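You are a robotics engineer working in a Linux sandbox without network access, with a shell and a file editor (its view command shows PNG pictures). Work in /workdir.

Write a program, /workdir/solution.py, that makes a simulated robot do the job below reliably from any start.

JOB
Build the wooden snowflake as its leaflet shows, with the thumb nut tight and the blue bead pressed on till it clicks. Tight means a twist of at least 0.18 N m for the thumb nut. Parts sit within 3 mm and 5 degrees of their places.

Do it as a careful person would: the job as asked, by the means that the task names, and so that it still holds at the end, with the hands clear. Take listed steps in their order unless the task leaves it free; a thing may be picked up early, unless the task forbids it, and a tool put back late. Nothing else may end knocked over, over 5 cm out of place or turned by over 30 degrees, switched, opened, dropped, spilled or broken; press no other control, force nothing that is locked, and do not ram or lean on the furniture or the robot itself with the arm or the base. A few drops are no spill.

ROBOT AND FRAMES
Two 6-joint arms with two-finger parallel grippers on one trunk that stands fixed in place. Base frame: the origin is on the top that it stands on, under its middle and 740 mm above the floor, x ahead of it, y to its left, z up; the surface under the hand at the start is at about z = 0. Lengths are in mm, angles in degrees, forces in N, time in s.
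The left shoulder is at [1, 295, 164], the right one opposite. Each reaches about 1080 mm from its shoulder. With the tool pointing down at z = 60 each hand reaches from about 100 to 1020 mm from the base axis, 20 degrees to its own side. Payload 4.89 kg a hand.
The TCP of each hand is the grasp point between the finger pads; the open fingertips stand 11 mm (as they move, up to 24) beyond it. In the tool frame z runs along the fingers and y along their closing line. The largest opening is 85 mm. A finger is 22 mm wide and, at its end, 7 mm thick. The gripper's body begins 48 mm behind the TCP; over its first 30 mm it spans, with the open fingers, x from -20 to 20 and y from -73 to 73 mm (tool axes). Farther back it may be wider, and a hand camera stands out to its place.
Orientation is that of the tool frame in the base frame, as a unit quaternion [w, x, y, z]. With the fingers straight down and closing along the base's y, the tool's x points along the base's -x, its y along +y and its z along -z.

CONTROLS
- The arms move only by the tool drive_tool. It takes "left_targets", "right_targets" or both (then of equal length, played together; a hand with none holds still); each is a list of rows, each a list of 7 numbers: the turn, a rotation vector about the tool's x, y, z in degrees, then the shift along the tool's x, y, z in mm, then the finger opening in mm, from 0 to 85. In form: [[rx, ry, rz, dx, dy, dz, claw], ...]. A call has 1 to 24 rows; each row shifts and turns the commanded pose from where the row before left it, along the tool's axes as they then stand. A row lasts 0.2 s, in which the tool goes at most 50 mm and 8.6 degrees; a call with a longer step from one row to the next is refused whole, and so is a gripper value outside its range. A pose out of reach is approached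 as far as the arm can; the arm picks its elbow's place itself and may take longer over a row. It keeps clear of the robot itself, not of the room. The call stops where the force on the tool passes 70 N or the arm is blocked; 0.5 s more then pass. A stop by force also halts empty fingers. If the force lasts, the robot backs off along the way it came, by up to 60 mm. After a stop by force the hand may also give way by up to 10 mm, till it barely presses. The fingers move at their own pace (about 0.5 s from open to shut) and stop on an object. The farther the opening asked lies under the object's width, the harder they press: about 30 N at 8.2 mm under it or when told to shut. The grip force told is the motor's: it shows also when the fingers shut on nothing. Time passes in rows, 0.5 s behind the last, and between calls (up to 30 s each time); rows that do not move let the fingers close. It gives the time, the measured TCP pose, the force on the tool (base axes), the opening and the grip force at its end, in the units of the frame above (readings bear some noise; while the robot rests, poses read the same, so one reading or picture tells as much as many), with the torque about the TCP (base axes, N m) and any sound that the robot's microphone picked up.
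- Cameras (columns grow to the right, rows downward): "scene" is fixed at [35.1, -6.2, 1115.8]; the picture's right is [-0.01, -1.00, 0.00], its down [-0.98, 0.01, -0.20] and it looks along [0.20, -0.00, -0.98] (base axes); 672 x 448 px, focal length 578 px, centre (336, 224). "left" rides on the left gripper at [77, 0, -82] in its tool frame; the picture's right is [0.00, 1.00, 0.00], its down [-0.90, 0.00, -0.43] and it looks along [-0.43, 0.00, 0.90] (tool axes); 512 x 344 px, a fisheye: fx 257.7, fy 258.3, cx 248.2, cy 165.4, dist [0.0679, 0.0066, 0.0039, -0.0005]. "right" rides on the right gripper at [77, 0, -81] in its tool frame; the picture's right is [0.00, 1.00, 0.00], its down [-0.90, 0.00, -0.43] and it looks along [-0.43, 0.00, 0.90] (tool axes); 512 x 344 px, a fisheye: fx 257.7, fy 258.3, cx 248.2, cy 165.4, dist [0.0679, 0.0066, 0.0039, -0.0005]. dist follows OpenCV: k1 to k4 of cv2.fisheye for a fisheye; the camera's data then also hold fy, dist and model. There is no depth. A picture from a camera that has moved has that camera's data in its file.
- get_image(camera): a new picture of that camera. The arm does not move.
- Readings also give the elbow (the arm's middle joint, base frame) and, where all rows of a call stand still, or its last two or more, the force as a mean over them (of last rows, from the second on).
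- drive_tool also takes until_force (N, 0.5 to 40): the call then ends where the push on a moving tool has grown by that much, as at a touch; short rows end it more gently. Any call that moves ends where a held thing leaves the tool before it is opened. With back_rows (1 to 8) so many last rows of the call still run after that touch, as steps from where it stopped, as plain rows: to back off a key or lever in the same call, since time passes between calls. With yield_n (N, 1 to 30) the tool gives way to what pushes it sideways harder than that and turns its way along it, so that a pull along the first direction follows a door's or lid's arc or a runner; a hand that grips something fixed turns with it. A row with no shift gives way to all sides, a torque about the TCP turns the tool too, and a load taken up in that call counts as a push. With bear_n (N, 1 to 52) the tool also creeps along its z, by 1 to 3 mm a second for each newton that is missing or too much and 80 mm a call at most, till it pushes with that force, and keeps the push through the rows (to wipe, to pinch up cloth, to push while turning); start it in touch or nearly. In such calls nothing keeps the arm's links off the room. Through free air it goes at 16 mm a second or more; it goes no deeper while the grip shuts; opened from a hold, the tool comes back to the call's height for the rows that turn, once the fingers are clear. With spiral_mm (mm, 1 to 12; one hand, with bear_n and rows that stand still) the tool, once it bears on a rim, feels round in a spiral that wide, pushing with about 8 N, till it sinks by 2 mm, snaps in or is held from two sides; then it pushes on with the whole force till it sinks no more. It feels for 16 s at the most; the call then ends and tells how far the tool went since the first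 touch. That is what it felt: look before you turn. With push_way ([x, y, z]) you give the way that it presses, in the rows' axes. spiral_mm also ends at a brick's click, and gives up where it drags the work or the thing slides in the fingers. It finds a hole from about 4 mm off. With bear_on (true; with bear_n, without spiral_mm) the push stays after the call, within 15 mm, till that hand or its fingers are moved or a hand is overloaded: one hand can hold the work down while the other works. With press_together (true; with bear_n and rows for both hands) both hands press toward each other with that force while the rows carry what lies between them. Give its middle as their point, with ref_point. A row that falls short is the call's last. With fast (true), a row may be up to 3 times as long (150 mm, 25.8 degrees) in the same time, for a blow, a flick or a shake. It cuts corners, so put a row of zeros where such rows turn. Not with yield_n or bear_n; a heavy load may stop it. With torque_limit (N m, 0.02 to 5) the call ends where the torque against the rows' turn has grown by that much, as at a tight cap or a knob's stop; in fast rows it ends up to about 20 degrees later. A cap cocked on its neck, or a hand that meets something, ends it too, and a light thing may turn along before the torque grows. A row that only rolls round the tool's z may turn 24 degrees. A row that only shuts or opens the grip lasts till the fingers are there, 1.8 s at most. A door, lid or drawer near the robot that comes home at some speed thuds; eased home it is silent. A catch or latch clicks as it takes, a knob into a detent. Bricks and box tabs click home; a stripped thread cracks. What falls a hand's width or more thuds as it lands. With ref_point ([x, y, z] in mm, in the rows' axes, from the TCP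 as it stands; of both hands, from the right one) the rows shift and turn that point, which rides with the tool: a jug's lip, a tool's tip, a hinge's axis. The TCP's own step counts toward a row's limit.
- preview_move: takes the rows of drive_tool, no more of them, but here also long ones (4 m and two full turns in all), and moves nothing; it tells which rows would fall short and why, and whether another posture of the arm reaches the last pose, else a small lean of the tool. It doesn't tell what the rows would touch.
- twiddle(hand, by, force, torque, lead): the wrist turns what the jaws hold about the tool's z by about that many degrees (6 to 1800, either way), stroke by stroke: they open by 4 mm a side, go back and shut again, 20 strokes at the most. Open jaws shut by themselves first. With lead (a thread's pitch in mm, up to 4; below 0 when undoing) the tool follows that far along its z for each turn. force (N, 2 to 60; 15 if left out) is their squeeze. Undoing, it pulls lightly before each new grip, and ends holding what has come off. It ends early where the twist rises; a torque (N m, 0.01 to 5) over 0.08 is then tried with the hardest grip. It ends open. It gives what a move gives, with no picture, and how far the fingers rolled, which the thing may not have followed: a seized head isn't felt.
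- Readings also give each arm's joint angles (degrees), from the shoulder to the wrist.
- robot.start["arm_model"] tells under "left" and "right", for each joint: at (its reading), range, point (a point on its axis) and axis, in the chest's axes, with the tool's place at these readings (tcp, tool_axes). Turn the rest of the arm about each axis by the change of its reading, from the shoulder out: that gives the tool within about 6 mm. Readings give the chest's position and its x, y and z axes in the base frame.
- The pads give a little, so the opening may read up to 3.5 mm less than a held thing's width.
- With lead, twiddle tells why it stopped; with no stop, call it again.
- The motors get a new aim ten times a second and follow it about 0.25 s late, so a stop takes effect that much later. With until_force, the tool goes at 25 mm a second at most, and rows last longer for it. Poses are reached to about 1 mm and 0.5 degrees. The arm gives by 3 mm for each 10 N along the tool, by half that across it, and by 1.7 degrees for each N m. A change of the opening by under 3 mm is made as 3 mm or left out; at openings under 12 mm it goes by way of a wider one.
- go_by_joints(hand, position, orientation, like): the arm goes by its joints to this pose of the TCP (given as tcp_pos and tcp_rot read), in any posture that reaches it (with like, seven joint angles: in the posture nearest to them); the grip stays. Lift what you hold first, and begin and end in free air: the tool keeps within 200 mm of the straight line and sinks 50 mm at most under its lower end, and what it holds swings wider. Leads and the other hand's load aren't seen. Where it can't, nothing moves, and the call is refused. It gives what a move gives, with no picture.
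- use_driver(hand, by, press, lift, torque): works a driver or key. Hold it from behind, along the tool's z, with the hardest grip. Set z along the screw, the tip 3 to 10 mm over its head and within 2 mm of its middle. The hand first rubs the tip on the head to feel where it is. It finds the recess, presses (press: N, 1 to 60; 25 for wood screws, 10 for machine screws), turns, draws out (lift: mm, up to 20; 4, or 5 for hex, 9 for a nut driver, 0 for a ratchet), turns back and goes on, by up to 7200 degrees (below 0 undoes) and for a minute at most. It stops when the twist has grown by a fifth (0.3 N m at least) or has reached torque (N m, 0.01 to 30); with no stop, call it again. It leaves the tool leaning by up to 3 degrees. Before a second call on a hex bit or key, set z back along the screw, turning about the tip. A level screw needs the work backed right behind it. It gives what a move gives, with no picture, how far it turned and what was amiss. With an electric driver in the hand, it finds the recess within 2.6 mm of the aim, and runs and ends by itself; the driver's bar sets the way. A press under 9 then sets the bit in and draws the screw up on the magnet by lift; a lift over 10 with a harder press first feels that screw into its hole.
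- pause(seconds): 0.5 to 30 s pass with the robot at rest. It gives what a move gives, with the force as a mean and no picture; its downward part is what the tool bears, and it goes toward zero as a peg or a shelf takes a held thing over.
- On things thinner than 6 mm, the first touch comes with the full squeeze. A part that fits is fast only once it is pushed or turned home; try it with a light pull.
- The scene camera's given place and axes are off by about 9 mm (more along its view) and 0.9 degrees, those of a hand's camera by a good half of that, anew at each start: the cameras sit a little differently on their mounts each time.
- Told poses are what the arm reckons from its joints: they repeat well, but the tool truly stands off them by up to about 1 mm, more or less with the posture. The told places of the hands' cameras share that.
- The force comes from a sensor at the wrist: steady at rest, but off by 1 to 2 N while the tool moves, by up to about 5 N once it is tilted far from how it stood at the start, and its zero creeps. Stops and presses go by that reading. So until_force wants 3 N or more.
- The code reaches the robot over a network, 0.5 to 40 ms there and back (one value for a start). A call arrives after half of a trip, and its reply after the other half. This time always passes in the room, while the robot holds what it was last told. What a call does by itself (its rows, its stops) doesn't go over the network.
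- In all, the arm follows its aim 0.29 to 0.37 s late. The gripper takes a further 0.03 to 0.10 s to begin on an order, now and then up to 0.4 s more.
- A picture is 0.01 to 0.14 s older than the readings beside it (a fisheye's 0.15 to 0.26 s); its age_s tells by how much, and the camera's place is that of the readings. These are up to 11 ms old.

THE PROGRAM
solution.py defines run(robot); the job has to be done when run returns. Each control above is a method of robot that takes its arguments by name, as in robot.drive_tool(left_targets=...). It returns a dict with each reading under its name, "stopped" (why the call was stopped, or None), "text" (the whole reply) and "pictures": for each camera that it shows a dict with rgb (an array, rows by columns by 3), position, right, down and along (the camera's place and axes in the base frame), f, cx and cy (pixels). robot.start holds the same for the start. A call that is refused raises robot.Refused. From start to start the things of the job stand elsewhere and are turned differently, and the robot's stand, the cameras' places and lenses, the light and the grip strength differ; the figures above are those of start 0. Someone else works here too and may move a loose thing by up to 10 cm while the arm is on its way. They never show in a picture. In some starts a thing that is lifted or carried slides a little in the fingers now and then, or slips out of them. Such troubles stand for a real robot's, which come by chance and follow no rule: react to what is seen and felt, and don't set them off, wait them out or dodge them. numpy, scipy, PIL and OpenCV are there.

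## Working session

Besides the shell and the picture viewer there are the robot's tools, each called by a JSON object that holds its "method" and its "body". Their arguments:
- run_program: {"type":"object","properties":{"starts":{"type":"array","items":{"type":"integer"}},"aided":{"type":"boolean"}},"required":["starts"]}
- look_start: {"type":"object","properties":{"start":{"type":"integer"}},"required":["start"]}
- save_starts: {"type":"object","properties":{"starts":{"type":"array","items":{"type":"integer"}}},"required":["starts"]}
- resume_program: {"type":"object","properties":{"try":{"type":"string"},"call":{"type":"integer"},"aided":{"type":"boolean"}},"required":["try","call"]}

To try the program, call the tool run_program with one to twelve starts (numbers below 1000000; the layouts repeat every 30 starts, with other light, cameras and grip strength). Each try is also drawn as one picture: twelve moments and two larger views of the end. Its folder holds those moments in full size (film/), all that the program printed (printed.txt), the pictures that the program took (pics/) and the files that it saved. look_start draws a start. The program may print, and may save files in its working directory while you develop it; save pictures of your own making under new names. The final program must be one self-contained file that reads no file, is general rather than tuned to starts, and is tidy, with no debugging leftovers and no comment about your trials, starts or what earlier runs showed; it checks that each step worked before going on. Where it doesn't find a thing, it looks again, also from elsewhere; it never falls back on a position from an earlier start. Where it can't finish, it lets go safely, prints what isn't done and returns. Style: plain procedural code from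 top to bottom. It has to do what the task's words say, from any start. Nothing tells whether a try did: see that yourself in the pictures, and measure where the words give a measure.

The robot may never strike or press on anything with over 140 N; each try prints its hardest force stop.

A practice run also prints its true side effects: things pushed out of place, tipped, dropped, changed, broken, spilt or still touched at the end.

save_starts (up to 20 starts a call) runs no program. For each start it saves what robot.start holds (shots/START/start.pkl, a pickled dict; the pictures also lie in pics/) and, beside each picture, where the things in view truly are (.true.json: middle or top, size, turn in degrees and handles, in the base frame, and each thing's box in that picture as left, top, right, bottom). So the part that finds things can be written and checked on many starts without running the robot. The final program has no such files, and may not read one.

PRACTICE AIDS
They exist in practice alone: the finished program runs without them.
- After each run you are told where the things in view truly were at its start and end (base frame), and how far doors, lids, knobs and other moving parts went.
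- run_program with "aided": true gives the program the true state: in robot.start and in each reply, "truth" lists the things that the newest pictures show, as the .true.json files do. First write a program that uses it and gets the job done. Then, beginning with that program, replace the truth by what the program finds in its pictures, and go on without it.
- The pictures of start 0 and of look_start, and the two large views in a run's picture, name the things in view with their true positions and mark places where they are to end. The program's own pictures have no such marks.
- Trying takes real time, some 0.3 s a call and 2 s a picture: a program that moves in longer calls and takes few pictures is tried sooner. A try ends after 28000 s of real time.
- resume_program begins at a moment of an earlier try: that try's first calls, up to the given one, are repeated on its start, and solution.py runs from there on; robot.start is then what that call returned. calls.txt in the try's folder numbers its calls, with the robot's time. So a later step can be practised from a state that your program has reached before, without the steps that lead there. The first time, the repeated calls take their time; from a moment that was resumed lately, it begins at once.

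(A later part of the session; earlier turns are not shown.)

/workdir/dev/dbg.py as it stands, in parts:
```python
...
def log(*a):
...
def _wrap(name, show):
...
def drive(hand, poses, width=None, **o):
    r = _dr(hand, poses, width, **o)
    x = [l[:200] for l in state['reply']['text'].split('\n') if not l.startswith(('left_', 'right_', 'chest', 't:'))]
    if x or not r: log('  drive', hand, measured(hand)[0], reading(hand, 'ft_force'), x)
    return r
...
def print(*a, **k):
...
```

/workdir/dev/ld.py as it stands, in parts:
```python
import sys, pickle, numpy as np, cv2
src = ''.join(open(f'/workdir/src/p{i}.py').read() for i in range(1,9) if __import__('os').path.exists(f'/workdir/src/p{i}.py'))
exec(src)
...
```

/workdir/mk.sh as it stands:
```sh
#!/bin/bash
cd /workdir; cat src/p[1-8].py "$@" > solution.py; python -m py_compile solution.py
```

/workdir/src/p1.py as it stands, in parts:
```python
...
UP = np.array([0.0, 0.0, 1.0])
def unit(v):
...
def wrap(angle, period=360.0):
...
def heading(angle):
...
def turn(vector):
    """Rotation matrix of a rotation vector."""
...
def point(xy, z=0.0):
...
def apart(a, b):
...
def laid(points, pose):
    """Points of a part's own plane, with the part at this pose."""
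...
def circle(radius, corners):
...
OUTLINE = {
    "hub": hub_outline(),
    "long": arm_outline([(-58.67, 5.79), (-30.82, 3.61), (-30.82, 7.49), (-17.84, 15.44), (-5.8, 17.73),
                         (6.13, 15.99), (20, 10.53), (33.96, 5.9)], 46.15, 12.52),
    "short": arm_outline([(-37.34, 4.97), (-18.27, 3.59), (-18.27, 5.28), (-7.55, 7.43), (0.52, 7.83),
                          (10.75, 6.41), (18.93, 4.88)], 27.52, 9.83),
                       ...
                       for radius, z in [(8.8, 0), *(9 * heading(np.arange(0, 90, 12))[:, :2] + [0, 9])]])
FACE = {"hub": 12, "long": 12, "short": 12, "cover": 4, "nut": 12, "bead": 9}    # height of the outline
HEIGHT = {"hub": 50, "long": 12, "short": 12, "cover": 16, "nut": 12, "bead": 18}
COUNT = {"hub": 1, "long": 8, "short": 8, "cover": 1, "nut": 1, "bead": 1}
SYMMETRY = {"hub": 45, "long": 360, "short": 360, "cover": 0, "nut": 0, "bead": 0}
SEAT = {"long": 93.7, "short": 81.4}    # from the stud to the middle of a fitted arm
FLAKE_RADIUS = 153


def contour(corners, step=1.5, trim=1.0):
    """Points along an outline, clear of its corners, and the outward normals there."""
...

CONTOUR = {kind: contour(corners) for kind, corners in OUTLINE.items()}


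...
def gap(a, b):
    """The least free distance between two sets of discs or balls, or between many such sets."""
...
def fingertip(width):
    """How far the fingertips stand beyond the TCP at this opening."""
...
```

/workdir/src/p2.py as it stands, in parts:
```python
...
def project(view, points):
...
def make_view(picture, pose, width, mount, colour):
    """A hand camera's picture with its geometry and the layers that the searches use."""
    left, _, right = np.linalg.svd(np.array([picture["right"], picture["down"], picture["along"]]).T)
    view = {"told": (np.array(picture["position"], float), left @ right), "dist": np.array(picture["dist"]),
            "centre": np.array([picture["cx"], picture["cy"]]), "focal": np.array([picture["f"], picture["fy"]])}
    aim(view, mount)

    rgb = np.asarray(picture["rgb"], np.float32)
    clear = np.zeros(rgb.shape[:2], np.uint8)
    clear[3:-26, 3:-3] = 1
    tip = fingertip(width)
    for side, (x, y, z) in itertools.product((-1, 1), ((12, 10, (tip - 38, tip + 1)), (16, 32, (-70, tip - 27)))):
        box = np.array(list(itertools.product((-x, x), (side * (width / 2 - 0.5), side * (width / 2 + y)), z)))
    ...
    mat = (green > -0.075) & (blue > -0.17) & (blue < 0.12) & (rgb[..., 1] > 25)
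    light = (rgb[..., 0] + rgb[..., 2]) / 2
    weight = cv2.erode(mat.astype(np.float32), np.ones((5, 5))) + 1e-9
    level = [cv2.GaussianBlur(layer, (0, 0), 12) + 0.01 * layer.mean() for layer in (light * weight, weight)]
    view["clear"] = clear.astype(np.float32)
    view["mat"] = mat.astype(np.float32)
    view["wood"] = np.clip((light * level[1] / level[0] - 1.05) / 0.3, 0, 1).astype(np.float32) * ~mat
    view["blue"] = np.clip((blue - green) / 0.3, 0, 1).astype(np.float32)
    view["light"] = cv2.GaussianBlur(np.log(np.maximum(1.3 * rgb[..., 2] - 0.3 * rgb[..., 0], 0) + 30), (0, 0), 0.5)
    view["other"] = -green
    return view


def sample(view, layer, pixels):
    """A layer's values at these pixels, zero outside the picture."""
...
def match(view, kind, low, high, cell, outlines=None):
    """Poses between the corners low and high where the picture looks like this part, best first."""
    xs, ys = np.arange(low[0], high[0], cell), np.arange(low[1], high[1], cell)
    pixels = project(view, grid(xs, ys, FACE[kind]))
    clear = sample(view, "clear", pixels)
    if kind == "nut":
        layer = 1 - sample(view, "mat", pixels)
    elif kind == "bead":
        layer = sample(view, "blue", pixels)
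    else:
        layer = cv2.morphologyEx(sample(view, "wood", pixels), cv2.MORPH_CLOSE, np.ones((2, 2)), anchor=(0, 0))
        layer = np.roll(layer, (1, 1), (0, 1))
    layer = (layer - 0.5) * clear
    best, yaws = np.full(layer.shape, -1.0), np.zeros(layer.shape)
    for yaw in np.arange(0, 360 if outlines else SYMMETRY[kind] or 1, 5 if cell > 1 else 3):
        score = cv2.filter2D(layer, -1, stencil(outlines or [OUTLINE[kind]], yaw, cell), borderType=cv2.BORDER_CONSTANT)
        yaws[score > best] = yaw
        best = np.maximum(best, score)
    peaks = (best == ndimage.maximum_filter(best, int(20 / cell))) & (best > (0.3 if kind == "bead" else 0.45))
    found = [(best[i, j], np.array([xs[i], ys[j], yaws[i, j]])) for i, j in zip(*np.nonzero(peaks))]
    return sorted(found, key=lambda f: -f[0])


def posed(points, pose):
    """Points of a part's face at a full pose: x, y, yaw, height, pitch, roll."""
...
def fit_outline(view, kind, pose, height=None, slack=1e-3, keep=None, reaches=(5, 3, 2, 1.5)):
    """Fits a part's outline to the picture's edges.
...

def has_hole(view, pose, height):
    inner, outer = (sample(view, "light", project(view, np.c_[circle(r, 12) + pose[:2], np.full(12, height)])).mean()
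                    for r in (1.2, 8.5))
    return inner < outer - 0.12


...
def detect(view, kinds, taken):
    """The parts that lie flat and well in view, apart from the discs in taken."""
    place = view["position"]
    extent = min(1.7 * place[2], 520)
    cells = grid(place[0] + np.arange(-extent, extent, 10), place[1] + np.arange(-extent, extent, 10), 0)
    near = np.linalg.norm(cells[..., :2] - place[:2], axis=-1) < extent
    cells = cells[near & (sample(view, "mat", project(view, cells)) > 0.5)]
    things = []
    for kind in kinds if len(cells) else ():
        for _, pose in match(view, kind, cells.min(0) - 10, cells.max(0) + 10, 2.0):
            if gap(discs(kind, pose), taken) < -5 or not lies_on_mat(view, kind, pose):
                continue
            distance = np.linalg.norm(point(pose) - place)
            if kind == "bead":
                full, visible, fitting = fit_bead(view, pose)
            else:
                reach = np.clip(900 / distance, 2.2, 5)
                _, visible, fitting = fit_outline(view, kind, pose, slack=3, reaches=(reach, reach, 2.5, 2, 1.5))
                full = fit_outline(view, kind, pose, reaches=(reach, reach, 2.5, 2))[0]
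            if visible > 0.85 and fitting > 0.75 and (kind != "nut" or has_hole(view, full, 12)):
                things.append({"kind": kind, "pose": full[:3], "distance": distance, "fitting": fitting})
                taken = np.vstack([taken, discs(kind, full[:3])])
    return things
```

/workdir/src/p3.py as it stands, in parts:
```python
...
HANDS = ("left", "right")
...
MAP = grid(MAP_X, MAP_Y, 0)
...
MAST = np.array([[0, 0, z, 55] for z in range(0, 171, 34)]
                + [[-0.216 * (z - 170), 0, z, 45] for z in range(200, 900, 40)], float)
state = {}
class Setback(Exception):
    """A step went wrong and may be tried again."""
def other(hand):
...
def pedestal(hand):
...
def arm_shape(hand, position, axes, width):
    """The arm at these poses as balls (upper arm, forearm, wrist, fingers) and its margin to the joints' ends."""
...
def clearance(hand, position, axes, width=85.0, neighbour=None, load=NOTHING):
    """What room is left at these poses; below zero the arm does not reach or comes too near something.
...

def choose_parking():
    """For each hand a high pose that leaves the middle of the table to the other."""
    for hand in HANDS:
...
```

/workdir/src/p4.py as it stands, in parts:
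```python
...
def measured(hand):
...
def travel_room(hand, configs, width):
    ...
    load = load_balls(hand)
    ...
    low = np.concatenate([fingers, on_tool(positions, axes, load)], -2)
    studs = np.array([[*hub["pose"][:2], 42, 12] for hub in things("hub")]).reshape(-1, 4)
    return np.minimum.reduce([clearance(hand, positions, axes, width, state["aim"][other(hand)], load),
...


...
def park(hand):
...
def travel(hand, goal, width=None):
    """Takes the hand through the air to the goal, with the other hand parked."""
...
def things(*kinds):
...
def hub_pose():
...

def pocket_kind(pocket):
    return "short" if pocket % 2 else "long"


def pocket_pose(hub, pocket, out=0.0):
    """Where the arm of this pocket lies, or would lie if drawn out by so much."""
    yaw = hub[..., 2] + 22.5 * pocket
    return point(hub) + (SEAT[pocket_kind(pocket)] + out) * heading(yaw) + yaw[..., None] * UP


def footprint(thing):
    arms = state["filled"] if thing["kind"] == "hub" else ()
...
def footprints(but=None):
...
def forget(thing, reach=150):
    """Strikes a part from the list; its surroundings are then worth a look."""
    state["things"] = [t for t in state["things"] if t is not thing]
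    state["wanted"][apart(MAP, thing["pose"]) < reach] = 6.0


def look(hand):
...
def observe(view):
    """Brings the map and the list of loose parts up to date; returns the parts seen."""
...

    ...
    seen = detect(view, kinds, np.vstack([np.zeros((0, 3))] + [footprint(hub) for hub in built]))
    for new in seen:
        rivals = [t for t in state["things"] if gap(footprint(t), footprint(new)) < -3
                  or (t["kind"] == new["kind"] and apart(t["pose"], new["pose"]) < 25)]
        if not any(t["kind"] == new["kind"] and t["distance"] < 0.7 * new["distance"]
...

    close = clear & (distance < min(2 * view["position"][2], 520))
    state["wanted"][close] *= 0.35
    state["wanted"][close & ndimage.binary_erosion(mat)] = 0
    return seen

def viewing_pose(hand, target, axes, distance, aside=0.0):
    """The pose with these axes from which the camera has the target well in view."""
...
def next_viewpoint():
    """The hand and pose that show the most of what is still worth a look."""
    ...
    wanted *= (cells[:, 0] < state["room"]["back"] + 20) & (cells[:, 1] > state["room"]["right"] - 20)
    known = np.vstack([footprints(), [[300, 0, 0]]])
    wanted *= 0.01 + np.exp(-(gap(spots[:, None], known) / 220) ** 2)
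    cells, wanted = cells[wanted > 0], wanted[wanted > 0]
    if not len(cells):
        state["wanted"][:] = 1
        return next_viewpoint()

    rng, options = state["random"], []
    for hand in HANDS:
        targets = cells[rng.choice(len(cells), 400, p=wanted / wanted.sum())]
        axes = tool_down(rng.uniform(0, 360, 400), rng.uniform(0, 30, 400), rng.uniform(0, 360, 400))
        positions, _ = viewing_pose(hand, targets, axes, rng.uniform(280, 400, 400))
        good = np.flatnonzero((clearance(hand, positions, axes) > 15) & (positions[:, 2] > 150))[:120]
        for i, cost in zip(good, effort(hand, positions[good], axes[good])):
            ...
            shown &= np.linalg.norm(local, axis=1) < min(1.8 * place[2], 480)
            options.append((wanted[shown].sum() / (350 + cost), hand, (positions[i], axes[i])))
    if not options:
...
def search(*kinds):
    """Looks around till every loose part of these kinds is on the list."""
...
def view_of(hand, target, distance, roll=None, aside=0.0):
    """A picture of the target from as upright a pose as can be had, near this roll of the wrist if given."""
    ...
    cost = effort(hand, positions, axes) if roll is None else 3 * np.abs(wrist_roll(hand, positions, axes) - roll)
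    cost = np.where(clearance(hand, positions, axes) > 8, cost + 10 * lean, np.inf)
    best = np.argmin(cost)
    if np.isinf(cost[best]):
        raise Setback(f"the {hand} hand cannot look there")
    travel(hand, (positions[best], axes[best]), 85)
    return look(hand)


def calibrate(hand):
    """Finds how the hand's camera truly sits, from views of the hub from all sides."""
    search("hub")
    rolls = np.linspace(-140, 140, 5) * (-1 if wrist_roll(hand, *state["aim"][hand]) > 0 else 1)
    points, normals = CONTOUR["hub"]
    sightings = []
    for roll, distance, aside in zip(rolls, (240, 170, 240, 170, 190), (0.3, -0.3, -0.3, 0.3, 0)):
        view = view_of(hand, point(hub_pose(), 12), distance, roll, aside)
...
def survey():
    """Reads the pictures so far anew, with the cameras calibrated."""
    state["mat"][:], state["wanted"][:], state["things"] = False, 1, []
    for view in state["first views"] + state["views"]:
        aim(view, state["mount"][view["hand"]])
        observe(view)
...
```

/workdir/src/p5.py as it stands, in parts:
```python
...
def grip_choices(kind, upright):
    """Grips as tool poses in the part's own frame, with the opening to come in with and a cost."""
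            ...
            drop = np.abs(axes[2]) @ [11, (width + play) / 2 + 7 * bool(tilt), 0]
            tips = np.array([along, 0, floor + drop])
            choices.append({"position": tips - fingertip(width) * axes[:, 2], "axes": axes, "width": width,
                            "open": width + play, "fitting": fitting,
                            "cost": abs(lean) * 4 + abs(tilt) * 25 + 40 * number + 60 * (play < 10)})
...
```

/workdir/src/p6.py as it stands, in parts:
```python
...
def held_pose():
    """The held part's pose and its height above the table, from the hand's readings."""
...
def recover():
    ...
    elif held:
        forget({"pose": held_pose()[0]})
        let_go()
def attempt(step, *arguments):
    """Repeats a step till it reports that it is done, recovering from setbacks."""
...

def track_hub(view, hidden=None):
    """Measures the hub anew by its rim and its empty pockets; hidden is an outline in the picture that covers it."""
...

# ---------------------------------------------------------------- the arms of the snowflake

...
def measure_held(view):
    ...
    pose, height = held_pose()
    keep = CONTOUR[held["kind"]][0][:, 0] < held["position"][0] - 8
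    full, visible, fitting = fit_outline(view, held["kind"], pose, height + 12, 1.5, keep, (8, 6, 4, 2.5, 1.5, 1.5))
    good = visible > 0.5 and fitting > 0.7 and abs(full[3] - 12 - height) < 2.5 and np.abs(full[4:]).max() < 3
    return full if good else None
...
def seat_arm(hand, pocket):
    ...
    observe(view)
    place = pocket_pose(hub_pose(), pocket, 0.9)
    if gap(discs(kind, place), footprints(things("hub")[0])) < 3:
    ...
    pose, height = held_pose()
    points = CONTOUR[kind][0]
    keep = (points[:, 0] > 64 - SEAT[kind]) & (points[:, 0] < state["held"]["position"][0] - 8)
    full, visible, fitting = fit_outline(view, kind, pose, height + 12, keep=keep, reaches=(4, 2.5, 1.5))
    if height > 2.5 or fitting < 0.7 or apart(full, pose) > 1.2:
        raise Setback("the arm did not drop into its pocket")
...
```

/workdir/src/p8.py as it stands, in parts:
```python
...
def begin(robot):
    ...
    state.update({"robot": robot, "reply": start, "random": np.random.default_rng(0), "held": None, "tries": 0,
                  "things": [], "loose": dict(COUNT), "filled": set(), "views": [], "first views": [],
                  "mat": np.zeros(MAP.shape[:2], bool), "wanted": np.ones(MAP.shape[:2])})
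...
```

View /workdir/runs/013_start0/pics/000_scene.png

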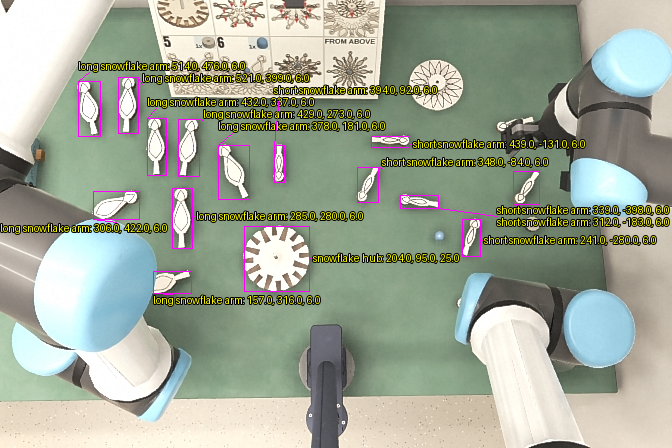

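View /workdir/runs/012_start0/film.png

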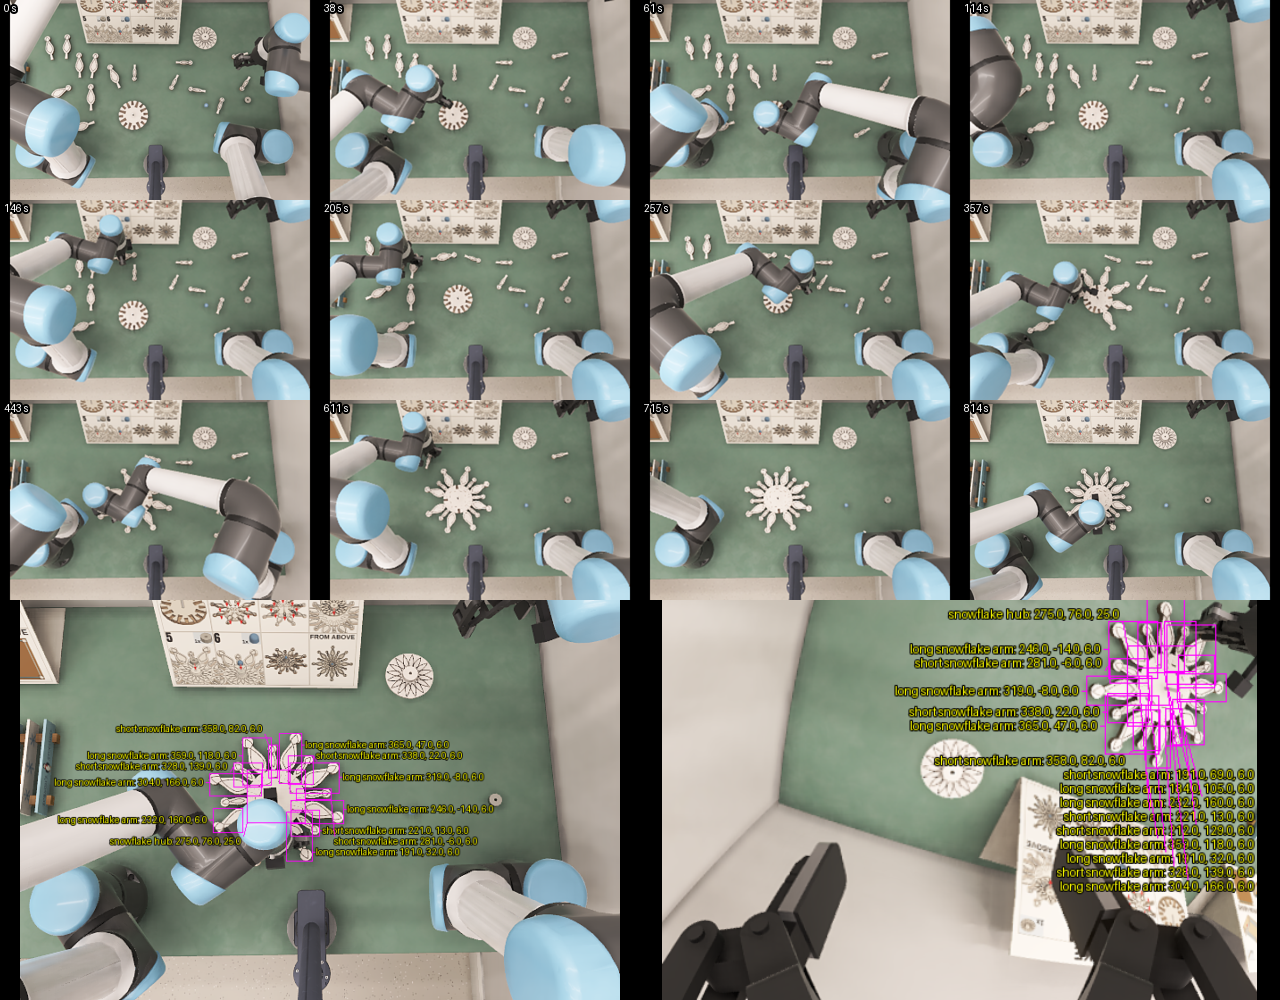

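```bash
cd /workdir && cp -r src /tmp/src_012 && python - <<'EOF'
import re
def sub(path, old, new, count=1):
    s=open(path).read(); assert old in s, (path, old); open(path,'w').write(s.replace(old,new,count))
p1,p2,p3,p4,p5,p6,p8=[f'src/p{i}.py' for i in (1,2,3,4,5,6,8)]

# ---- kit
sub(p1,'''FACE = {"hub": 12, "long": 12, "short": 12, "cover": 4, "nut": 12, "bead": 9}    # height of the outline
HEIGHT = {"hub": 50, "long": 12, "short": 12, "cover": 16, "nut": 12, "bead": 18}
''','''FACE = {"hub": 12, "long": 12, "short": 12, "cover": 4, "nut": 12, "bead": 9, "flake": 12}    # outline's height
''')
sub(p1,'''"cover": 0, "nut": 0, "bead": 0}
SEAT = {"long": 93.7, "short": 81.4}    # from the stud to the middle of a fitted arm
FLAKE_RADIUS = 153
''','''"cover": 0, "nut": 0, "bead": 0, "flake": 45}
SEAT = {"long": 93.7, "short": 81.4}    # from the stud to the middle of a fitted arm
PLAY = 0.8    # an arm goes in this far out of its seat, to clear the pocket's end
FLAKE_RADIUS, STUD_TOP, BOSS_TOP = 153, 50.0, 28.0


def pocket_kind(pocket):
    return "short" if pocket % 2 else "long"


def pocket_pose(hub, pocket, out=0.0):
    """Where the arm of this pocket lies, or would lie if drawn out by so much."""
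    yaw = hub[..., 2] + 22.5 * pocket
    return point(hub) + (SEAT[pocket_kind(pocket)] + out) * heading(yaw) + yaw[..., None] * UP
''')
sub(p1,'''CONTOUR = {kind: contour(corners) for kind, corners in OUTLINE.items()}
''','''def outside_hub(kind):
    """Which points of an arm's contour stand clear of the hub once the arm is fitted."""
    return CONTOUR[kind][0][:, 0] > 65 - SEAT[kind]


def flake_contour():
    """The contour of all sixteen arms in the hub's frame, and the pocket that each point belongs to."""
    points, normals, pockets = [], [], []
    for pocket in range(16):
        kind, spin = pocket_kind(pocket), turn(22.5 * pocket * UP)
        along, outward = (a[outside_hub(kind)][::2] for a in CONTOUR[kind])
        points += list((along + [SEAT[kind] + PLAY, 0, 0]) @ spin.T)
        normals += list(outward @ spin.T)
        pockets += [pocket] * len(along)
    return (np.array(points), np.array(normals)), np.array(pockets)


CONTOUR = {kind: contour(corners) for kind, corners in OUTLINE.items()}
CONTOUR["flake"], POCKET_OF = flake_contour()
''')
sub(p4,'''def pocket_kind(pocket):
    return "short" if pocket % 2 else "long"


def pocket_pose(hub, pocket, out=0.0):
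    """Where the arm of this pocket lies, or would lie if drawn out by so much."""
    yaw = hub[..., 2] + 22.5 * pocket
    return point(hub) + (SEAT[pocket_kind(pocket)] + out) * heading(yaw) + yaw[..., None] * UP


''','')

# ---- vision
sub(p2,'''    view["light"] = cv2.GaussianBlur(np.log(np.maximum(1.3 * rgb[..., 2] - 0.3 * rgb[..., 0], 0) + 30), (0, 0), 0.5)
''','''    pale = np.maximum(1.3 * rgb[..., 2] - 0.3 * rgb[..., 0], 0)    # low for the parts' brown sides, as for the mat
    view["light"] = cv2.GaussianBlur(np.log(pale + 30), (0, 0), 0.5)
''')
sub(p2,'5 if cell > 1 else 3):','3 if outlines else 5):')
sub(p2,'''            if visible > 0.85 and fitting > 0.75 and (kind != "nut" or has_hole(view, full, 12)):
''','''            if visible > 0.85 and fitting > 0.75 and looks_right(view, kind, full):
''')
sub(p2,'''def has_hole(view, pose, height):
    inner, outer = (sample(view, "light", project(view, np.c_[circle(r, 12) + pose[:2], np.full(12, height)])).mean()
                    for r in (1.2, 8.5))
    return inner < outer - 0.12
''','''def looks_right(view, kind, pose):
    """Tells the nut by its hole and the bead by its colour from other round things."""
    def ring(layer, radius):
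        return np.median(sample(view, layer, project(view, point(circle(radius, 12) + pose[:2], FACE[kind]))))

    if kind == "nut":
        return ring("light", 1.2) < ring("light", 8.5) - 0.12
    return kind != "bead" or ring("blue", 4.5) > 0.82
''')

# ---- looking around
sub(p3,'''def choose_parking():''','''def in_sight(place, cells, hand, pose):
    """Which of these places a camera sees past the robot's own parts, with this hand at this pose."""
    upper, fore = arm_shape(hand, *pose, 85.0)[:2]
    beside = arm_shape(other(hand), *state["aim"][other(hand)], 85.0)[:3]
    balls = np.vstack([upper, fore, *beside, MAST, pedestal("left"), pedestal("right")])
    middles = balls[:, :3] - place
    along = unit(cells - place) @ middles.T
    return ~((along > 0) & ((middles ** 2).sum(1) - along ** 2 < (balls[:, 3] + 15) ** 2)).any(-1)


def choose_parking():''')
sub(p4,'''    close = clear & (distance < min(2 * view["position"][2], 520))
''','''    close = clear & (distance < min(2 * view["position"][2], 520))
    close[close] = in_sight(view["position"], MAP[close], view["hand"], view["pose"])
''')
sub(p2,'''"focal": np.array([picture["f"], picture["fy"]])}''','''"focal": np.array([picture["f"], picture["fy"]]),
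            "pose": pose}''')
sub(p4,'''    for new in seen:
        rivals''','''    for new in seen:
        state["remote"] = np.minimum(state["remote"], apart(MAP, new["pose"]))
        rivals''')
sub(p4,'''    known = np.vstack([footprints(), [[300, 0, 0]]])
    wanted *= 0.01 + np.exp(-(gap(spots[:, None], known) / 220) ** 2)
    cells, wanted = cells[wanted > 0], wanted[wanted > 0]
    if not len(cells):
        state["wanted"][:] = 1
        return next_viewpoint()

    rng, options = state["random"], []
    for hand in HANDS:
        targets = cells[rng.choice(len(cells), 400, p=wanted / wanted.sum())]
''','''    wanted = (wanted + 1e-4) * np.exp(-(state["remote"][::2, ::2].ravel() / 230) ** 2)
    rng, options = state["random"], []
    cells = cells[rng.choice(len(cells), 400, p=wanted / wanted.sum())]
    for hand in HANDS:
''')
sub(p4,'viewing_pose(hand, targets, axes, rng.uniform(280, 400, 400))','viewing_pose(hand, cells, axes, rng.uniform(220, 400, 400))')
sub(p4,'''(positions[:, 2] > 150))[:120]''','''(positions[:, 2] > 120))[:120]''')
sub(p4,'''            options.append((wanted[shown].sum() / (350 + cost), hand, (positions[i], axes[i])))''',
'''            shown &= in_sight(place, cells, hand, (positions[i], axes[i]))
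            options.append((shown.sum() / (350 + cost), hand, (positions[i], axes[i])))''')
sub(p4,'''    cost = np.where(clearance(hand, positions, axes) > 8, cost + 10 * lean, np.inf)
    best = np.argmin(cost)
    if np.isinf(cost[best]):
        raise Setback(f"the {hand} hand cannot look there")
    travel(hand, (positions[best], axes[best]), 85)
    return look(hand)
''','''    good = np.flatnonzero(clearance(hand, positions, axes) > 8)
    park(other(hand))
    for i in good[np.argsort((cost + 10 * lean + state["random"].uniform(0, 60 * state["tries"], len(cost)))[good])]:
        place = positions[i] + axes[i] @ state["camera"][hand][0]
        if in_sight(place, target + point(circle(50, 6)), hand, (positions[i], axes[i])).all():
            travel(hand, (positions[i], axes[i]), 85)
            return look(hand)
    raise Setback(f"the {hand} hand cannot look there")
''')
sub(p4,'''    state["things"] = [t for t in state["things"] if t is not thing]
    state["wanted"][apart''','''    if thing["kind"] == "hub" and state["filled"]:
        state["astray"] = True
        return
    state["things"] = [t for t in state["things"] if t is not thing]
    state["wanted"][apart''')
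sub(p4,'''"""Strikes a part from the list; its surroundings are then worth a look."""''','''"""Strikes a part from the list; its surroundings are then worth a look. What is built is only marked."""''')
sub(p4,'''state["wanted"][:], state["things"] = False, 1, []
''','''state["wanted"][:], state["things"] = False, 1, []
    state["remote"] = apart(MAP, measured("left")[0] / 2 + measured("right")[0] / 2)
''')
sub(p4,'''[*hub["pose"][:2], 42, 12]''','''[*hub["pose"][:2], 42, 16]''')
sub(p6,'forget({"pose": held_pose()[0]})','forget({**held, "pose": held_pose()[0]})')
sub(p8,'''"filled": set(), "views": [], "first views": [],''','''"filled": set(), "astray": False, "views": [], "first views": [],''')

# ---- grips
sub(p5,'''            tips = np.array([along, 0, floor + drop])
''','''            tips = np.array([along, 0, floor + drop]) + point(axes[:, 0]) * lean / 5.5
''')
sub(p5,'''"open": width + play, "fitting": fitting,''','''"open": width + play, "along": along,''')

# ---- tracking
s=open(p6).read()
a=s.index('def track_hub'); b=s.index('# ---------------------------------------------------------------- the arms of the snowflake')
s=s[:a]+'''def uncovered(view, kind, pose, cover):
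    """Which contour points of a part lie clear of an outline in the picture."""
    pixels = project(view, posed(CONTOUR[kind][0], [*pose, FACE[kind], 0, 0]))
    return np.array([cover is None or cv2.pointPolygonTest(cover, tuple(p), True) < -6 for p in pixels])


def track_hub(view, cover=None):
    """Measures the hub anew, roughly by its arms, then by its rim and its empty pockets.

    cover is the outline, in the picture, of something that hides a part of it.
    """
    hub = things("hub")[0]
    pose, reaches = hub["pose"], (7, 5, 3, 2, 1.5)
    if len(state["filled"]) > 8:
        keep = np.isin(POCKET_OF, list(state["filled"])) & uncovered(view, "flake", pose, cover)
        pose, reaches = fit_outline(view, "flake", pose, keep=keep, reaches=(8, 7, 5, 4))[0][:3], (3, 2, 1.5)
    keep = uncovered(view, "hub", pose, cover)
    for pocket in state["filled"]:
        local = CONTOUR["hub"][0] @ turn(22.5 * pocket * UP)
        keep &= (local[:, 0] < 0) | (np.abs(local[:, 1]) > (7.5 if pocket % 2 else 9.5))
    full, visible, fitting = fit_outline(view, "hub", pose, keep=keep, reaches=reaches)
    state["astray"] = visible * keep.sum() < 20 or fitting < 0.7
    if state["astray"]:
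        raise Setback("the hub is not where it was")
    hub["pose"] = full[:3] if len(state["filled"]) < 14 else np.r_[full[:2], pose[2]]


def find_flake(hand):
    """Looks from above for the hub with what is fitted to it, wherever it may have been pushed."""
    hub = things("hub")[0]
    view = view_of(hand, point(hub["pose"], 12), 270 + 15 * state["tries"])
    outlines = [OUTLINE["hub"]] + [laid(OUTLINE[pocket_kind(k)], pocket_pose(0 * UP, k, PLAY)) for k in state["filled"]]
    found = match(view, "hub", hub["pose"] - 300, hub["pose"] + 300, 2.0, outlines)
    if not found:
        raise Setback("the snowflake is not in view")
    pose = found[0][1]
    alike = [k for k in range(0, 16, 2) if {(pocket + k) % 16 for pocket in state["filled"]} == state["filled"]]
    pose[2] = hub["pose"][2] + wrap(pose[2] - hub["pose"][2], 360 / len(alike))
    hub["pose"] = pose
    track_hub(view)
    observe(view)
    return view


def nearest_hand():
    """The hand to look at the hub with: the one in use, and the other after each setback."""
    hand = min(HANDS, key=lambda hand: apart(state["aim"][hand][0], hub_pose()))
    return other(hand) if state["tries"] % 3 == 2 else hand


'''+s[b:]
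open(p6,'w').write(s)
sub(p6,'''    search("hub")
    hub = things("hub")[0]
''','''    search("hub")
    if state["astray"]:
        find_flake(nearest_hand())
    hub = things("hub")[0]
''')
sub(p6,'''    keep = CONTOUR[held["kind"]][0][:, 0] < held["position"][0] - 8
    full, visible, fitting = fit_outline(view, held["kind"], pose, height + 12, 1.5, keep, (8, 6, 4, 2.5, 1.5, 1.5))
''','''    points, normals = CONTOUR[held["kind"]]
    keep = points[:, 0] < held["position"][0] - 8
    keep &= (normals[:, 0] > -0.9) | (held["kind"] == "long")    # the short arm's end blurs into its side
    fits = [fit_outline(view, held["kind"], pose, height + 12, 1.5, keep, (*wide, 4, 2.5, 1.5, 1.5))
            for wide in ((), (8, 6))]
    full, visible, fitting = max(fits, key=lambda fit: fit[2])
''')
sub(p6,'place = pocket_pose(hub_pose(), pocket, 0.9)','place = pocket_pose(hub_pose(), pocket, PLAY)')
sub(p6,'''    points = CONTOUR[kind][0]
    keep = (points[:, 0] > 64 - SEAT[kind]) & (points[:, 0] < state["held"]["position"][0] - 8)
''','''    keep = outside_hub(kind) & (CONTOUR[kind][0][:, 0] < state["held"]["position"][0] - 8)
''')
sub(p6,'apart(full, pose) > 1.2','apart(full, pose) > 1.8')
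EOF
cat > src/p7.py <<'EOF'
EOF
python - <<'EOF'
exec(open('/workdir/dev/ld.py').read())
for g in grip_choices('short',False):
    if g['width']>70 and g['open']>80 and abs(g['axes'][0,1])>0.9:
        a=g['axes']; tip=g['position']+fingertip(g['width'])*a[:,2]
        c=[tip+s*11*a[:,0] for s in (-1,1)]; print(g['cost'], min(c,key=lambda p:p[2]))
EOF
```

```text
180 [ 0.  11.   1.5]
240 [-0.   -7.99  1.5 ]
240 [0.   7.99 1.5 ]
300 [-0.  -4.8  1.5]
300 [0.  4.8 1.5]
348 [-0.  -2.5  1.5]
348 [0.  2.5 1.5]
180 [ -0.  -11.    1.5]
240 [0.   7.99 1.5 ]
240 [-0.   -7.99  1.5 ]
300 [0.  4.8 1.5]
300 [-0.  -4.8  1.5]
348 [0.  2.5 1.5]
348 [-0.  -2.5  1.5]
```

```bash
cd /workdir && python - <<'EOF'
s=open('dev/dbg.py').read()
s=s.replace("if not l.startswith(('left_', 'right_', 'chest', 't:'))]","if not l.startswith(('left_', 'right_', 'chest', 't:')) and 'joints allow' not in l]")
s+='''
import zlib
def dump_state(*a):
    d = {k: v for k, v in state.items() if k not in ('robot', 'reply', 'views', 'first views')}
    open(f"s{state['reply']['t']:07.1f}.pkz", 'wb').write(zlib.compress(pickle.dumps(d)))
_wrap('attempt', dump_state)
def restore(robot, blob):
    import base64
    state.update(pickle.loads(zlib.decompress(base64.b64decode(blob))))
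    state.update({'robot': robot, 'reply': robot.start, 'views': [], 'first views': []})
'''
open('dev/dbg.py','w').write(s)
EOF
cat > dev/blob.py <<'EOF'
"""usage: blob.py RUN TIME -> writes dev/blob_.py, prints the call number"""
import sys,glob,base64
run,t=sys.argv[1],float(sys.argv[2])
f=min(glob.glob(f'/workdir/runs/{run}/s*.pkz'),key=lambda f:abs(float(f.split('/')[-1][1:-4])-t)); t=float(f.split('/')[-1][1:-4])
open('/workdir/dev/blob_.py','w').write('\nBLOB = %r\n'%base64.b64encode(open(f,'rb').read()).decode())
c=[l.split() for l in open(f'/workdir/runs/{run}/calls.txt')]
print(f,[x for x in c if x[0].isdigit() and abs(float(x[1])-t)<0.16])
EOF
cat > dev/x1.py <<'EOF'

_run = run
def run(robot):
    _run(robot)
    def inspect():
        view = find_flake(nearest_hand())
        for pocket in state["filled"]:
            kind = pocket_kind(pocket)
            fit_outline(view, kind, pocket_pose(hub_pose(), pocket), keep=outside_hub(kind), reaches=(4,3,2,1.5))
    attempt(inspect)
EOF
./mk.sh dev/dbg.py dev/x1.py && python dev/fake.py 0 5 2>&1 | tail -12
```

```text
left [[560.0, 34.0, 340.0, -0.0, -0.0, 51.0], [424.0, 630.0, 420.0, 0.0, 0.0, -37.0]]
right [[334.0, -338.0, 258.0, 0.0, 0.0, -22.0], [513.0, -340.0, 420.0, 0.0, 0.0, -34.0]]
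0 left [387.92 385.3  236.89] 2 2.2232418060302734 0.17987823486328125 0.004018306732177734
left [[558.0, 64.0, 324.0, 0.0, 0.0, 46.0], [424.0, 630.0, 420.0, 0.0, 0.0, -37.0]]
right [[424.0, -368.0, 256.0, -0.0, -0.0, -27.0], [440.0, -420.0, 420.0, 0.0, 0.0, -41.0]]
5 right [481.28 246.7  218.67] 3 1.8447246551513672 0.18077802658081055 0.4052293300628662
```

{"method": "run_program", "body": {"starts": [0,5]}}

```text
start 0: the program ran to its end; ended at 941 s after 579 calls; force stops 0; side effects: none; picture: runs/014_start0/film.png
truly, at the start (base frame, mm): snowflake hub middle [204.0, 95.0, 25.0], turned 72.0 degrees; long snowflake arm middle [285.0, 280.0, 6.0], turned 3.0 degrees; short snowflake arm middle [126.0, -282.0, 6.0], turned 117.0 degrees; long snowflake arm middle [378.0, 181.0, 6.0], turned 25.0 degrees; short snowflake arm middle [439.0, -131.0, 6.0], turned -92.0 degrees; long snowflake arm middle [306.0, 422.0, 6.0], turned -63.0 degrees; short snowflake arm middle [241.0, -280.0, 6.0], turned -22.0 degrees; long snowflake arm middle [157.0, 316.0, 6.0], turned 109.0 degrees; short snowflake arm middle [339.0, -398.0, 6.0], turned 145.0 degrees; long snowflake arm middle [429.0, 273.0, 6.0], turned -7.0 degrees; short snowflake arm middle [348.0, -84.0, 6.0], turned 153.0 degrees; long snowflake arm middle [432.0, 337.0, 6.0], turned 5.0 degrees; short snowflake arm middle [394.0, 92.0, 6.0], turned 179.0 degrees; long snowflake arm middle [521.0, 399.0, 6.0], turned 1.0 degrees; short snowflake arm middle [312.0, -183.0, 6.0], turned 80.0 degrees; long snowflake arm middle [514.0, 476.0, 6.0], turned 16.0 degrees
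truly, at the end (base frame, mm): snowflake hub middle [275.0, 74.0, 25.0], turned 73.0 degrees; long snowflake arm middle [247.0, -15.0, 6.0], turned -107.0 degrees; short snowflake arm middle [212.0, 126.0, 6.0], turned 140.0 degrees; long snowflake arm middle [302.0, 165.0, 6.0], turned 73.0 degrees; short snowflake arm middle [283.0, -7.0, 6.0], turned -85.0 degrees; long snowflake arm middle [185.0, 102.0, 6.0], turned 163.0 degrees; short snowflake arm middle [337.0, 23.0, 6.0], turned -40.0 degrees; long snowflake arm middle [231.0, 158.0, 6.0], turned 118.0 degrees; short snowflake arm middle [193.0, 67.0, 6.0], turned -175.0 degrees; long snowflake arm middle [365.0, 47.0, 6.0], turned -17.0 degrees; short snowflake arm middle [327.0, 138.0, 6.0], turned 51.0 degrees; long snowflake arm middle [359.0, 119.0, 6.0], turned 28.0 degrees; short snowflake arm middle [222.0, 11.0, 6.0], turned -130.0 degrees; long snowflake arm middle [192.0, 30.0, 6.0], turned -153.0 degrees; short snowflake arm middle [268.0, 155.0, 6.0], turned 96.0 degrees; long snowflake arm middle [318.0, -9.0, 6.0], turned -63.0 degrees
[128] search: the left hand was stopped on its way
[199] search: no free way for the left hand
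[272] search: the right hand was stopped on its way
[358] search: the left hand was stopped on its way
[545] fit_arm: the fingers missed the long part
[600] fit_arm: the long part is not where it was

start 5: the program ran to its end; ended at 685 s after 475 calls; force stops 0; side effects: none; picture: runs/014_start5/film.png
truly, at the start (base frame, mm): snowflake hub middle [409.0, 119.0, 25.0], turned -83.0 degrees; long snowflake arm middle [222.0, -51.0, 6.0], turned 62.0 degrees; short snowflake arm middle [336.0, -14.0, 6.0], turned -156.0 degrees; long snowflake arm middle [250.0, 234.0, 6.0], turned -173.0 degrees; short snowflake arm middle [485.0, -35.0, 6.0], turned 24.0 degrees; long snowflake arm middle [193.0, 324.0, 6.0], turned -31.0 degrees; short snowflake arm middle [374.0, -284.0, 6.0], turned -120.0 degrees; long snowflake arm middle [298.0, 448.0, 6.0], turned -12.0 degrees; short snowflake arm middle [275.0, -284.0, 6.0], turned -42.0 degrees; long snowflake arm middle [333.0, 310.0, 6.0], turned 166.0 degrees; long snowflake arm middle [155.0, 70.0, 6.0], turned 176.0 degrees; short snowflake arm middle [322.0, -386.0, 6.0], turned 164.0 degrees; long snowflake arm middle [488.0, 353.0, 6.0], turned -174.0 degrees; short snowflake arm middle [603.0, -406.0, 6.0], turned 125.0 degrees; long snowflake arm middle [543.0, 438.0, 6.0], turned 8.0 degrees; short snowflake arm middle [474.0, -115.0, 6.0], turned -107.0 degrees
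truly, at the end (base frame, mm): snowflake hub middle [376.0, 125.0, 25.0], turned -84.0 degrees; long snowflake arm middle [302.0, 184.0, 6.0], turned 142.0 degrees; short snowflake arm middle [353.0, 46.0, 6.0], turned -106.0 degrees; long snowflake arm middle [435.0, 198.0, 6.0], turned 51.0 degrees; short snowflake arm middle [449.0, 165.0, 6.0], turned 28.0 degrees; long snowflake arm middle [387.0, 32.0, 6.0], turned -83.0 degrees; short snowflake arm middle [305.0, 86.0, 6.0], turned -152.0 degrees; long snowflake arm middle [450.0, 66.0, 6.0], turned -39.0 degrees; short snowflake arm middle [456.0, 102.0, 6.0], turned -17.0 degrees; long snowflake arm middle [366.0, 219.0, 6.0], turned 96.0 degrees; short snowflake arm middle [337.0, 198.0, 6.0], turned 119.0 degrees; long snowflake arm middle [283.0, 115.0, 6.0], turned -173.0 degrees; short snowflake arm middle [297.0, 149.0, 6.0], turned 164.0 degrees; long snowflake arm middle [471.0, 135.0, 6.0], turned 6.0 degrees; short snowflake arm middle [399.0, 204.0, 6.0], turned 74.0 degrees; long snowflake arm middle [317.0, 52.0, 6.0], turned -128.0 degrees
[269] fit_arm: the left hand was stopped on its way
[324] fit_arm: the arm has shifted in the fingers
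[593] fit_arm: the arm has shifted in the fingers
[652] fit_arm: the short part slipped out
```

```bash
cd /workdir; awk -F'[][]' '$2<400' runs/014_start0/log.txt | cut -c1-330 | head -90
```

```text
[0] obs 1 left [483.  35. 421.] seen lllssc list clllss
[0] obs 2 right [ 258. -338.  338.] seen sssssssnb list bclllnsssssss
[12] obs 3 left [474. 360. 305.] seen hllll list bchlllllllnsssssss
[31] calib left [-2.4   1.21 -4.44 -0.07 -0.06 -0.18] [203.86  95.36  27.29]
[62] calib right [ 0.1   2.77  5.4  -0.06  0.47  0.3 ] [204.56  95.86  27.35]
[62] obs 1 left [482.  32. 425.] seen lllssc list clllss
[62] obs 2 right [ 263. -337.  335.] seen sssssssnb list bclllnsssssss
[62] obs 3 left [476. 362. 309.] seen hllll list bchlllllllnsssssss
[62] obs 4 left [290.  47. 236.] seen hllls list bchlllllllnsssssss
[62] obs 5 left [137. 108. 172.] seen hl list bchlllllllnsssssss
[62] obs 6 left [171. 189. 237.] seen hllls list bchlllllllnsssssss
[62] obs 7 left [187. 169. 173.] seen h list bchlllllllnsssssss
[62] obs 8 left [263.  99. 198.] seen hl list bchlllllllnsssssss
[62] obs 9 right [229. 185. 226.] seen hl list bchlllllllnsssssss
[62] obs 10 right [208.  34. 165.] seen h list bchlllllllnsssssss
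[62] obs 11 right [120.  71. 229.] seen hls list bchlllllllnsssssss
[62] obs 12 right [150.  58. 164.] seen h list bchlllllllnsssssss
[62] obs 13 right [187. 149. 190.] seen hlss list bchlllllllnsssssss
[78] obs 14 right [449. 409. 224.] seen l list bchlllllllnsssssss
[90] obs 15 right [ 286. -253.  221.] seen sssn list bchlllllllnssssssss
[97] obs 16 right [ 520. -214.  281.] seen  list bchlllllllnssssssss
[104] obs 17 left [333. 501. 293.] seen  list bchlllllllnssssssss
[110] obs 18 left [232. 386. 265.] seen lll list bchlllllllnssssssss
[114] obs 19 left [396. 543. 311.] seen ll list bchlllllllnssssssss
[124] obs 20 left [ 276. -410.  342.] seen ssssnb list bchlllllllnssssssss
[124] plan left 3 [[204.0, -381.0, 255.0], [183.0, -251.0, 245.0], [80.0, -112.0, 221.0]]
[128]   drive left [ 140.4 -191.9  235.5] [ 0.2 -0.2  0. ] ['left hand out of reach, approached as far as the arm can: row 5 (row 5: the arm would meet the other arm; short by 14.0 mm and 1.0 degrees)']
[128] !! search: the left hand was stopped on its way
[130] obs 21 left [152. -70. 359.] seen hl list bchlllllllnssssssss
[130] plan left 3 [[75.0, -33.0, 279.0], [289.0, 441.0, 245.0], [164.0, 685.0, 235.0]]
[142] obs 22 left [121. 748. 325.] seen ll list bchlllllllnssssssss
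[149] obs 23 right [ 401. -335.  318.] seen sssb list bchlllllllnssssssss
[154] obs 24 right [ 591. -247.  306.] seen ls list bchlllllllnssssssss
[157] plan left 3 [[424.0, 629.0, 419.0], [239.0, 293.0, 310.0], [-55.0, 221.0, 243.0]]
[168] obs 25 left [ 11. 196. 333.] seen  list bchlllllllnssssssss
[168] plan left 3 [[-55.0, 222.0, 242.0], [144.0, 271.0, 254.0], [537.0, 633.0, 224.0]]
[184] obs 26 left [503. 579. 316.] seen  list bchlllllllnssssssss
[189] obs 27 left [472. 191. 328.] seen lls list bchlllllllnssssssss
[195] obs 28 left [-169.  235.  283.] seen ll list bchlllllllnssssssss
[199] obs 29 left [-221.  130.  317.] seen hls list bchlllllllnssssssss
[199] !! search: no free way for the left hand
[199] plan left 3 [[-131.0, 90.0, 255.0], [86.0, 166.0, 243.0], [590.0, 298.0, 221.0]]
[207] obs 30 left [503. 295. 293.] seen  list bchlllllllnssssssss
[212] obs 31 left [537. 724. 371.] seen  list bchlllllllnssssssss
[222] obs 32 right [ 304. -267.  247.] seen sn list bchlllllllnssssssss
[234] obs 33 left [100. 784. 320.] seen  list bchlllllllnssssssss
[240] obs 34 left [148. 875. 305.] seen  list bchlllllllnssssssss
[240] plan left 3 [[208.0, 913.0, 213.0], [288.0, 425.0, 192.0], [202.0, -221.0, 179.0]]
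[252] obs 35 left [ 248. -142.  251.] seen sssb list bchlllllllnssssssss
[263] obs 36 right [ 429. -269.  212.] seen ssn list bchlllllllnssssssss
[267] obs 37 right [ 579. -248.  210.] seen  list bchlllllllnssssssss
[267] plan right 3 [[674.0, -229.0, 168.0], [462.0, 59.0, 278.0], [223.0, 446.0, 241.0]]
[272]   drive right [263.9 377.6 246.9] [ 0.7 -1.4 -1.1] ['right hand out of reach, approached as far as the arm can: row 19 (row 19: the arm would meet the other arm; short by 39.0 mm and 6.0 degrees)']
[272] !! search: the right hand was stopped on its way
[287] obs 38 left [156. -72. 324.] seen  list bchlllllllnssssssss
[291] obs 39 left [ 263. -245.  237.] seen ssn list bchlllllllnssssssss
[305] obs 40 right [ 288. -442.  354.] seen ssn list bchlllllllnssssssss
[314] obs 41 left [187. 591. 355.] seen lll list bchlllllllnssssssss
[321] obs 42 left [453. 816. 271.] seen  list bchlllllllnssssssss
[324] obs 43 left [392. 961. 363.] seen l list bchlllllllnssssssss
[324] plan left 3 [[407.0, 886.0, 274.0], [129.0, 413.0, 274.0], [6.0, 319.0, 271.0]]
[352] obs 44 left [ 33. 296. 380.] seen ll list bchlllllllnssssssss
[352] plan left 3 [[6.0, 319.0, 271.0], [242.0, 425.0, 253.0], [574.0, 821.0, 204.0]]
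[358]   drive left [ 72.6 349.3 265.3] [-1.4  0.  -1.4] ["left hand out of reach, approached as far as the arm can: row 18 (row 18: the arm would meet the robot's body; short by 4.0 mm and 4.0 degrees)"]
[358] !! search: the left hand was stopped on its way
[384] obs 45 left [ 533. -303.  245.] seen sc list bchlllllllnssssssss
[390] obs 46 left [565. 352. 338.] seen lls list bchllllllllnssssssss
[390] site [275.    75.    27.35] [204.65  95.88  27.35] {'back': np.float64(745.0), 'right': np.float64(-535.0), 'leaflets': [(np.float64(515.0), np.float64(-1305.0), np.float64(-535.0)), (np.float64(535.0), np.float64(-115.0), np.float64(305.0)), (np.float64(545.0), np.float64(575.0), np.float64(1015.0))]}
[395] obs 47 left [429. 207. 190.] seen lls list bchllllllllnssssssss
```

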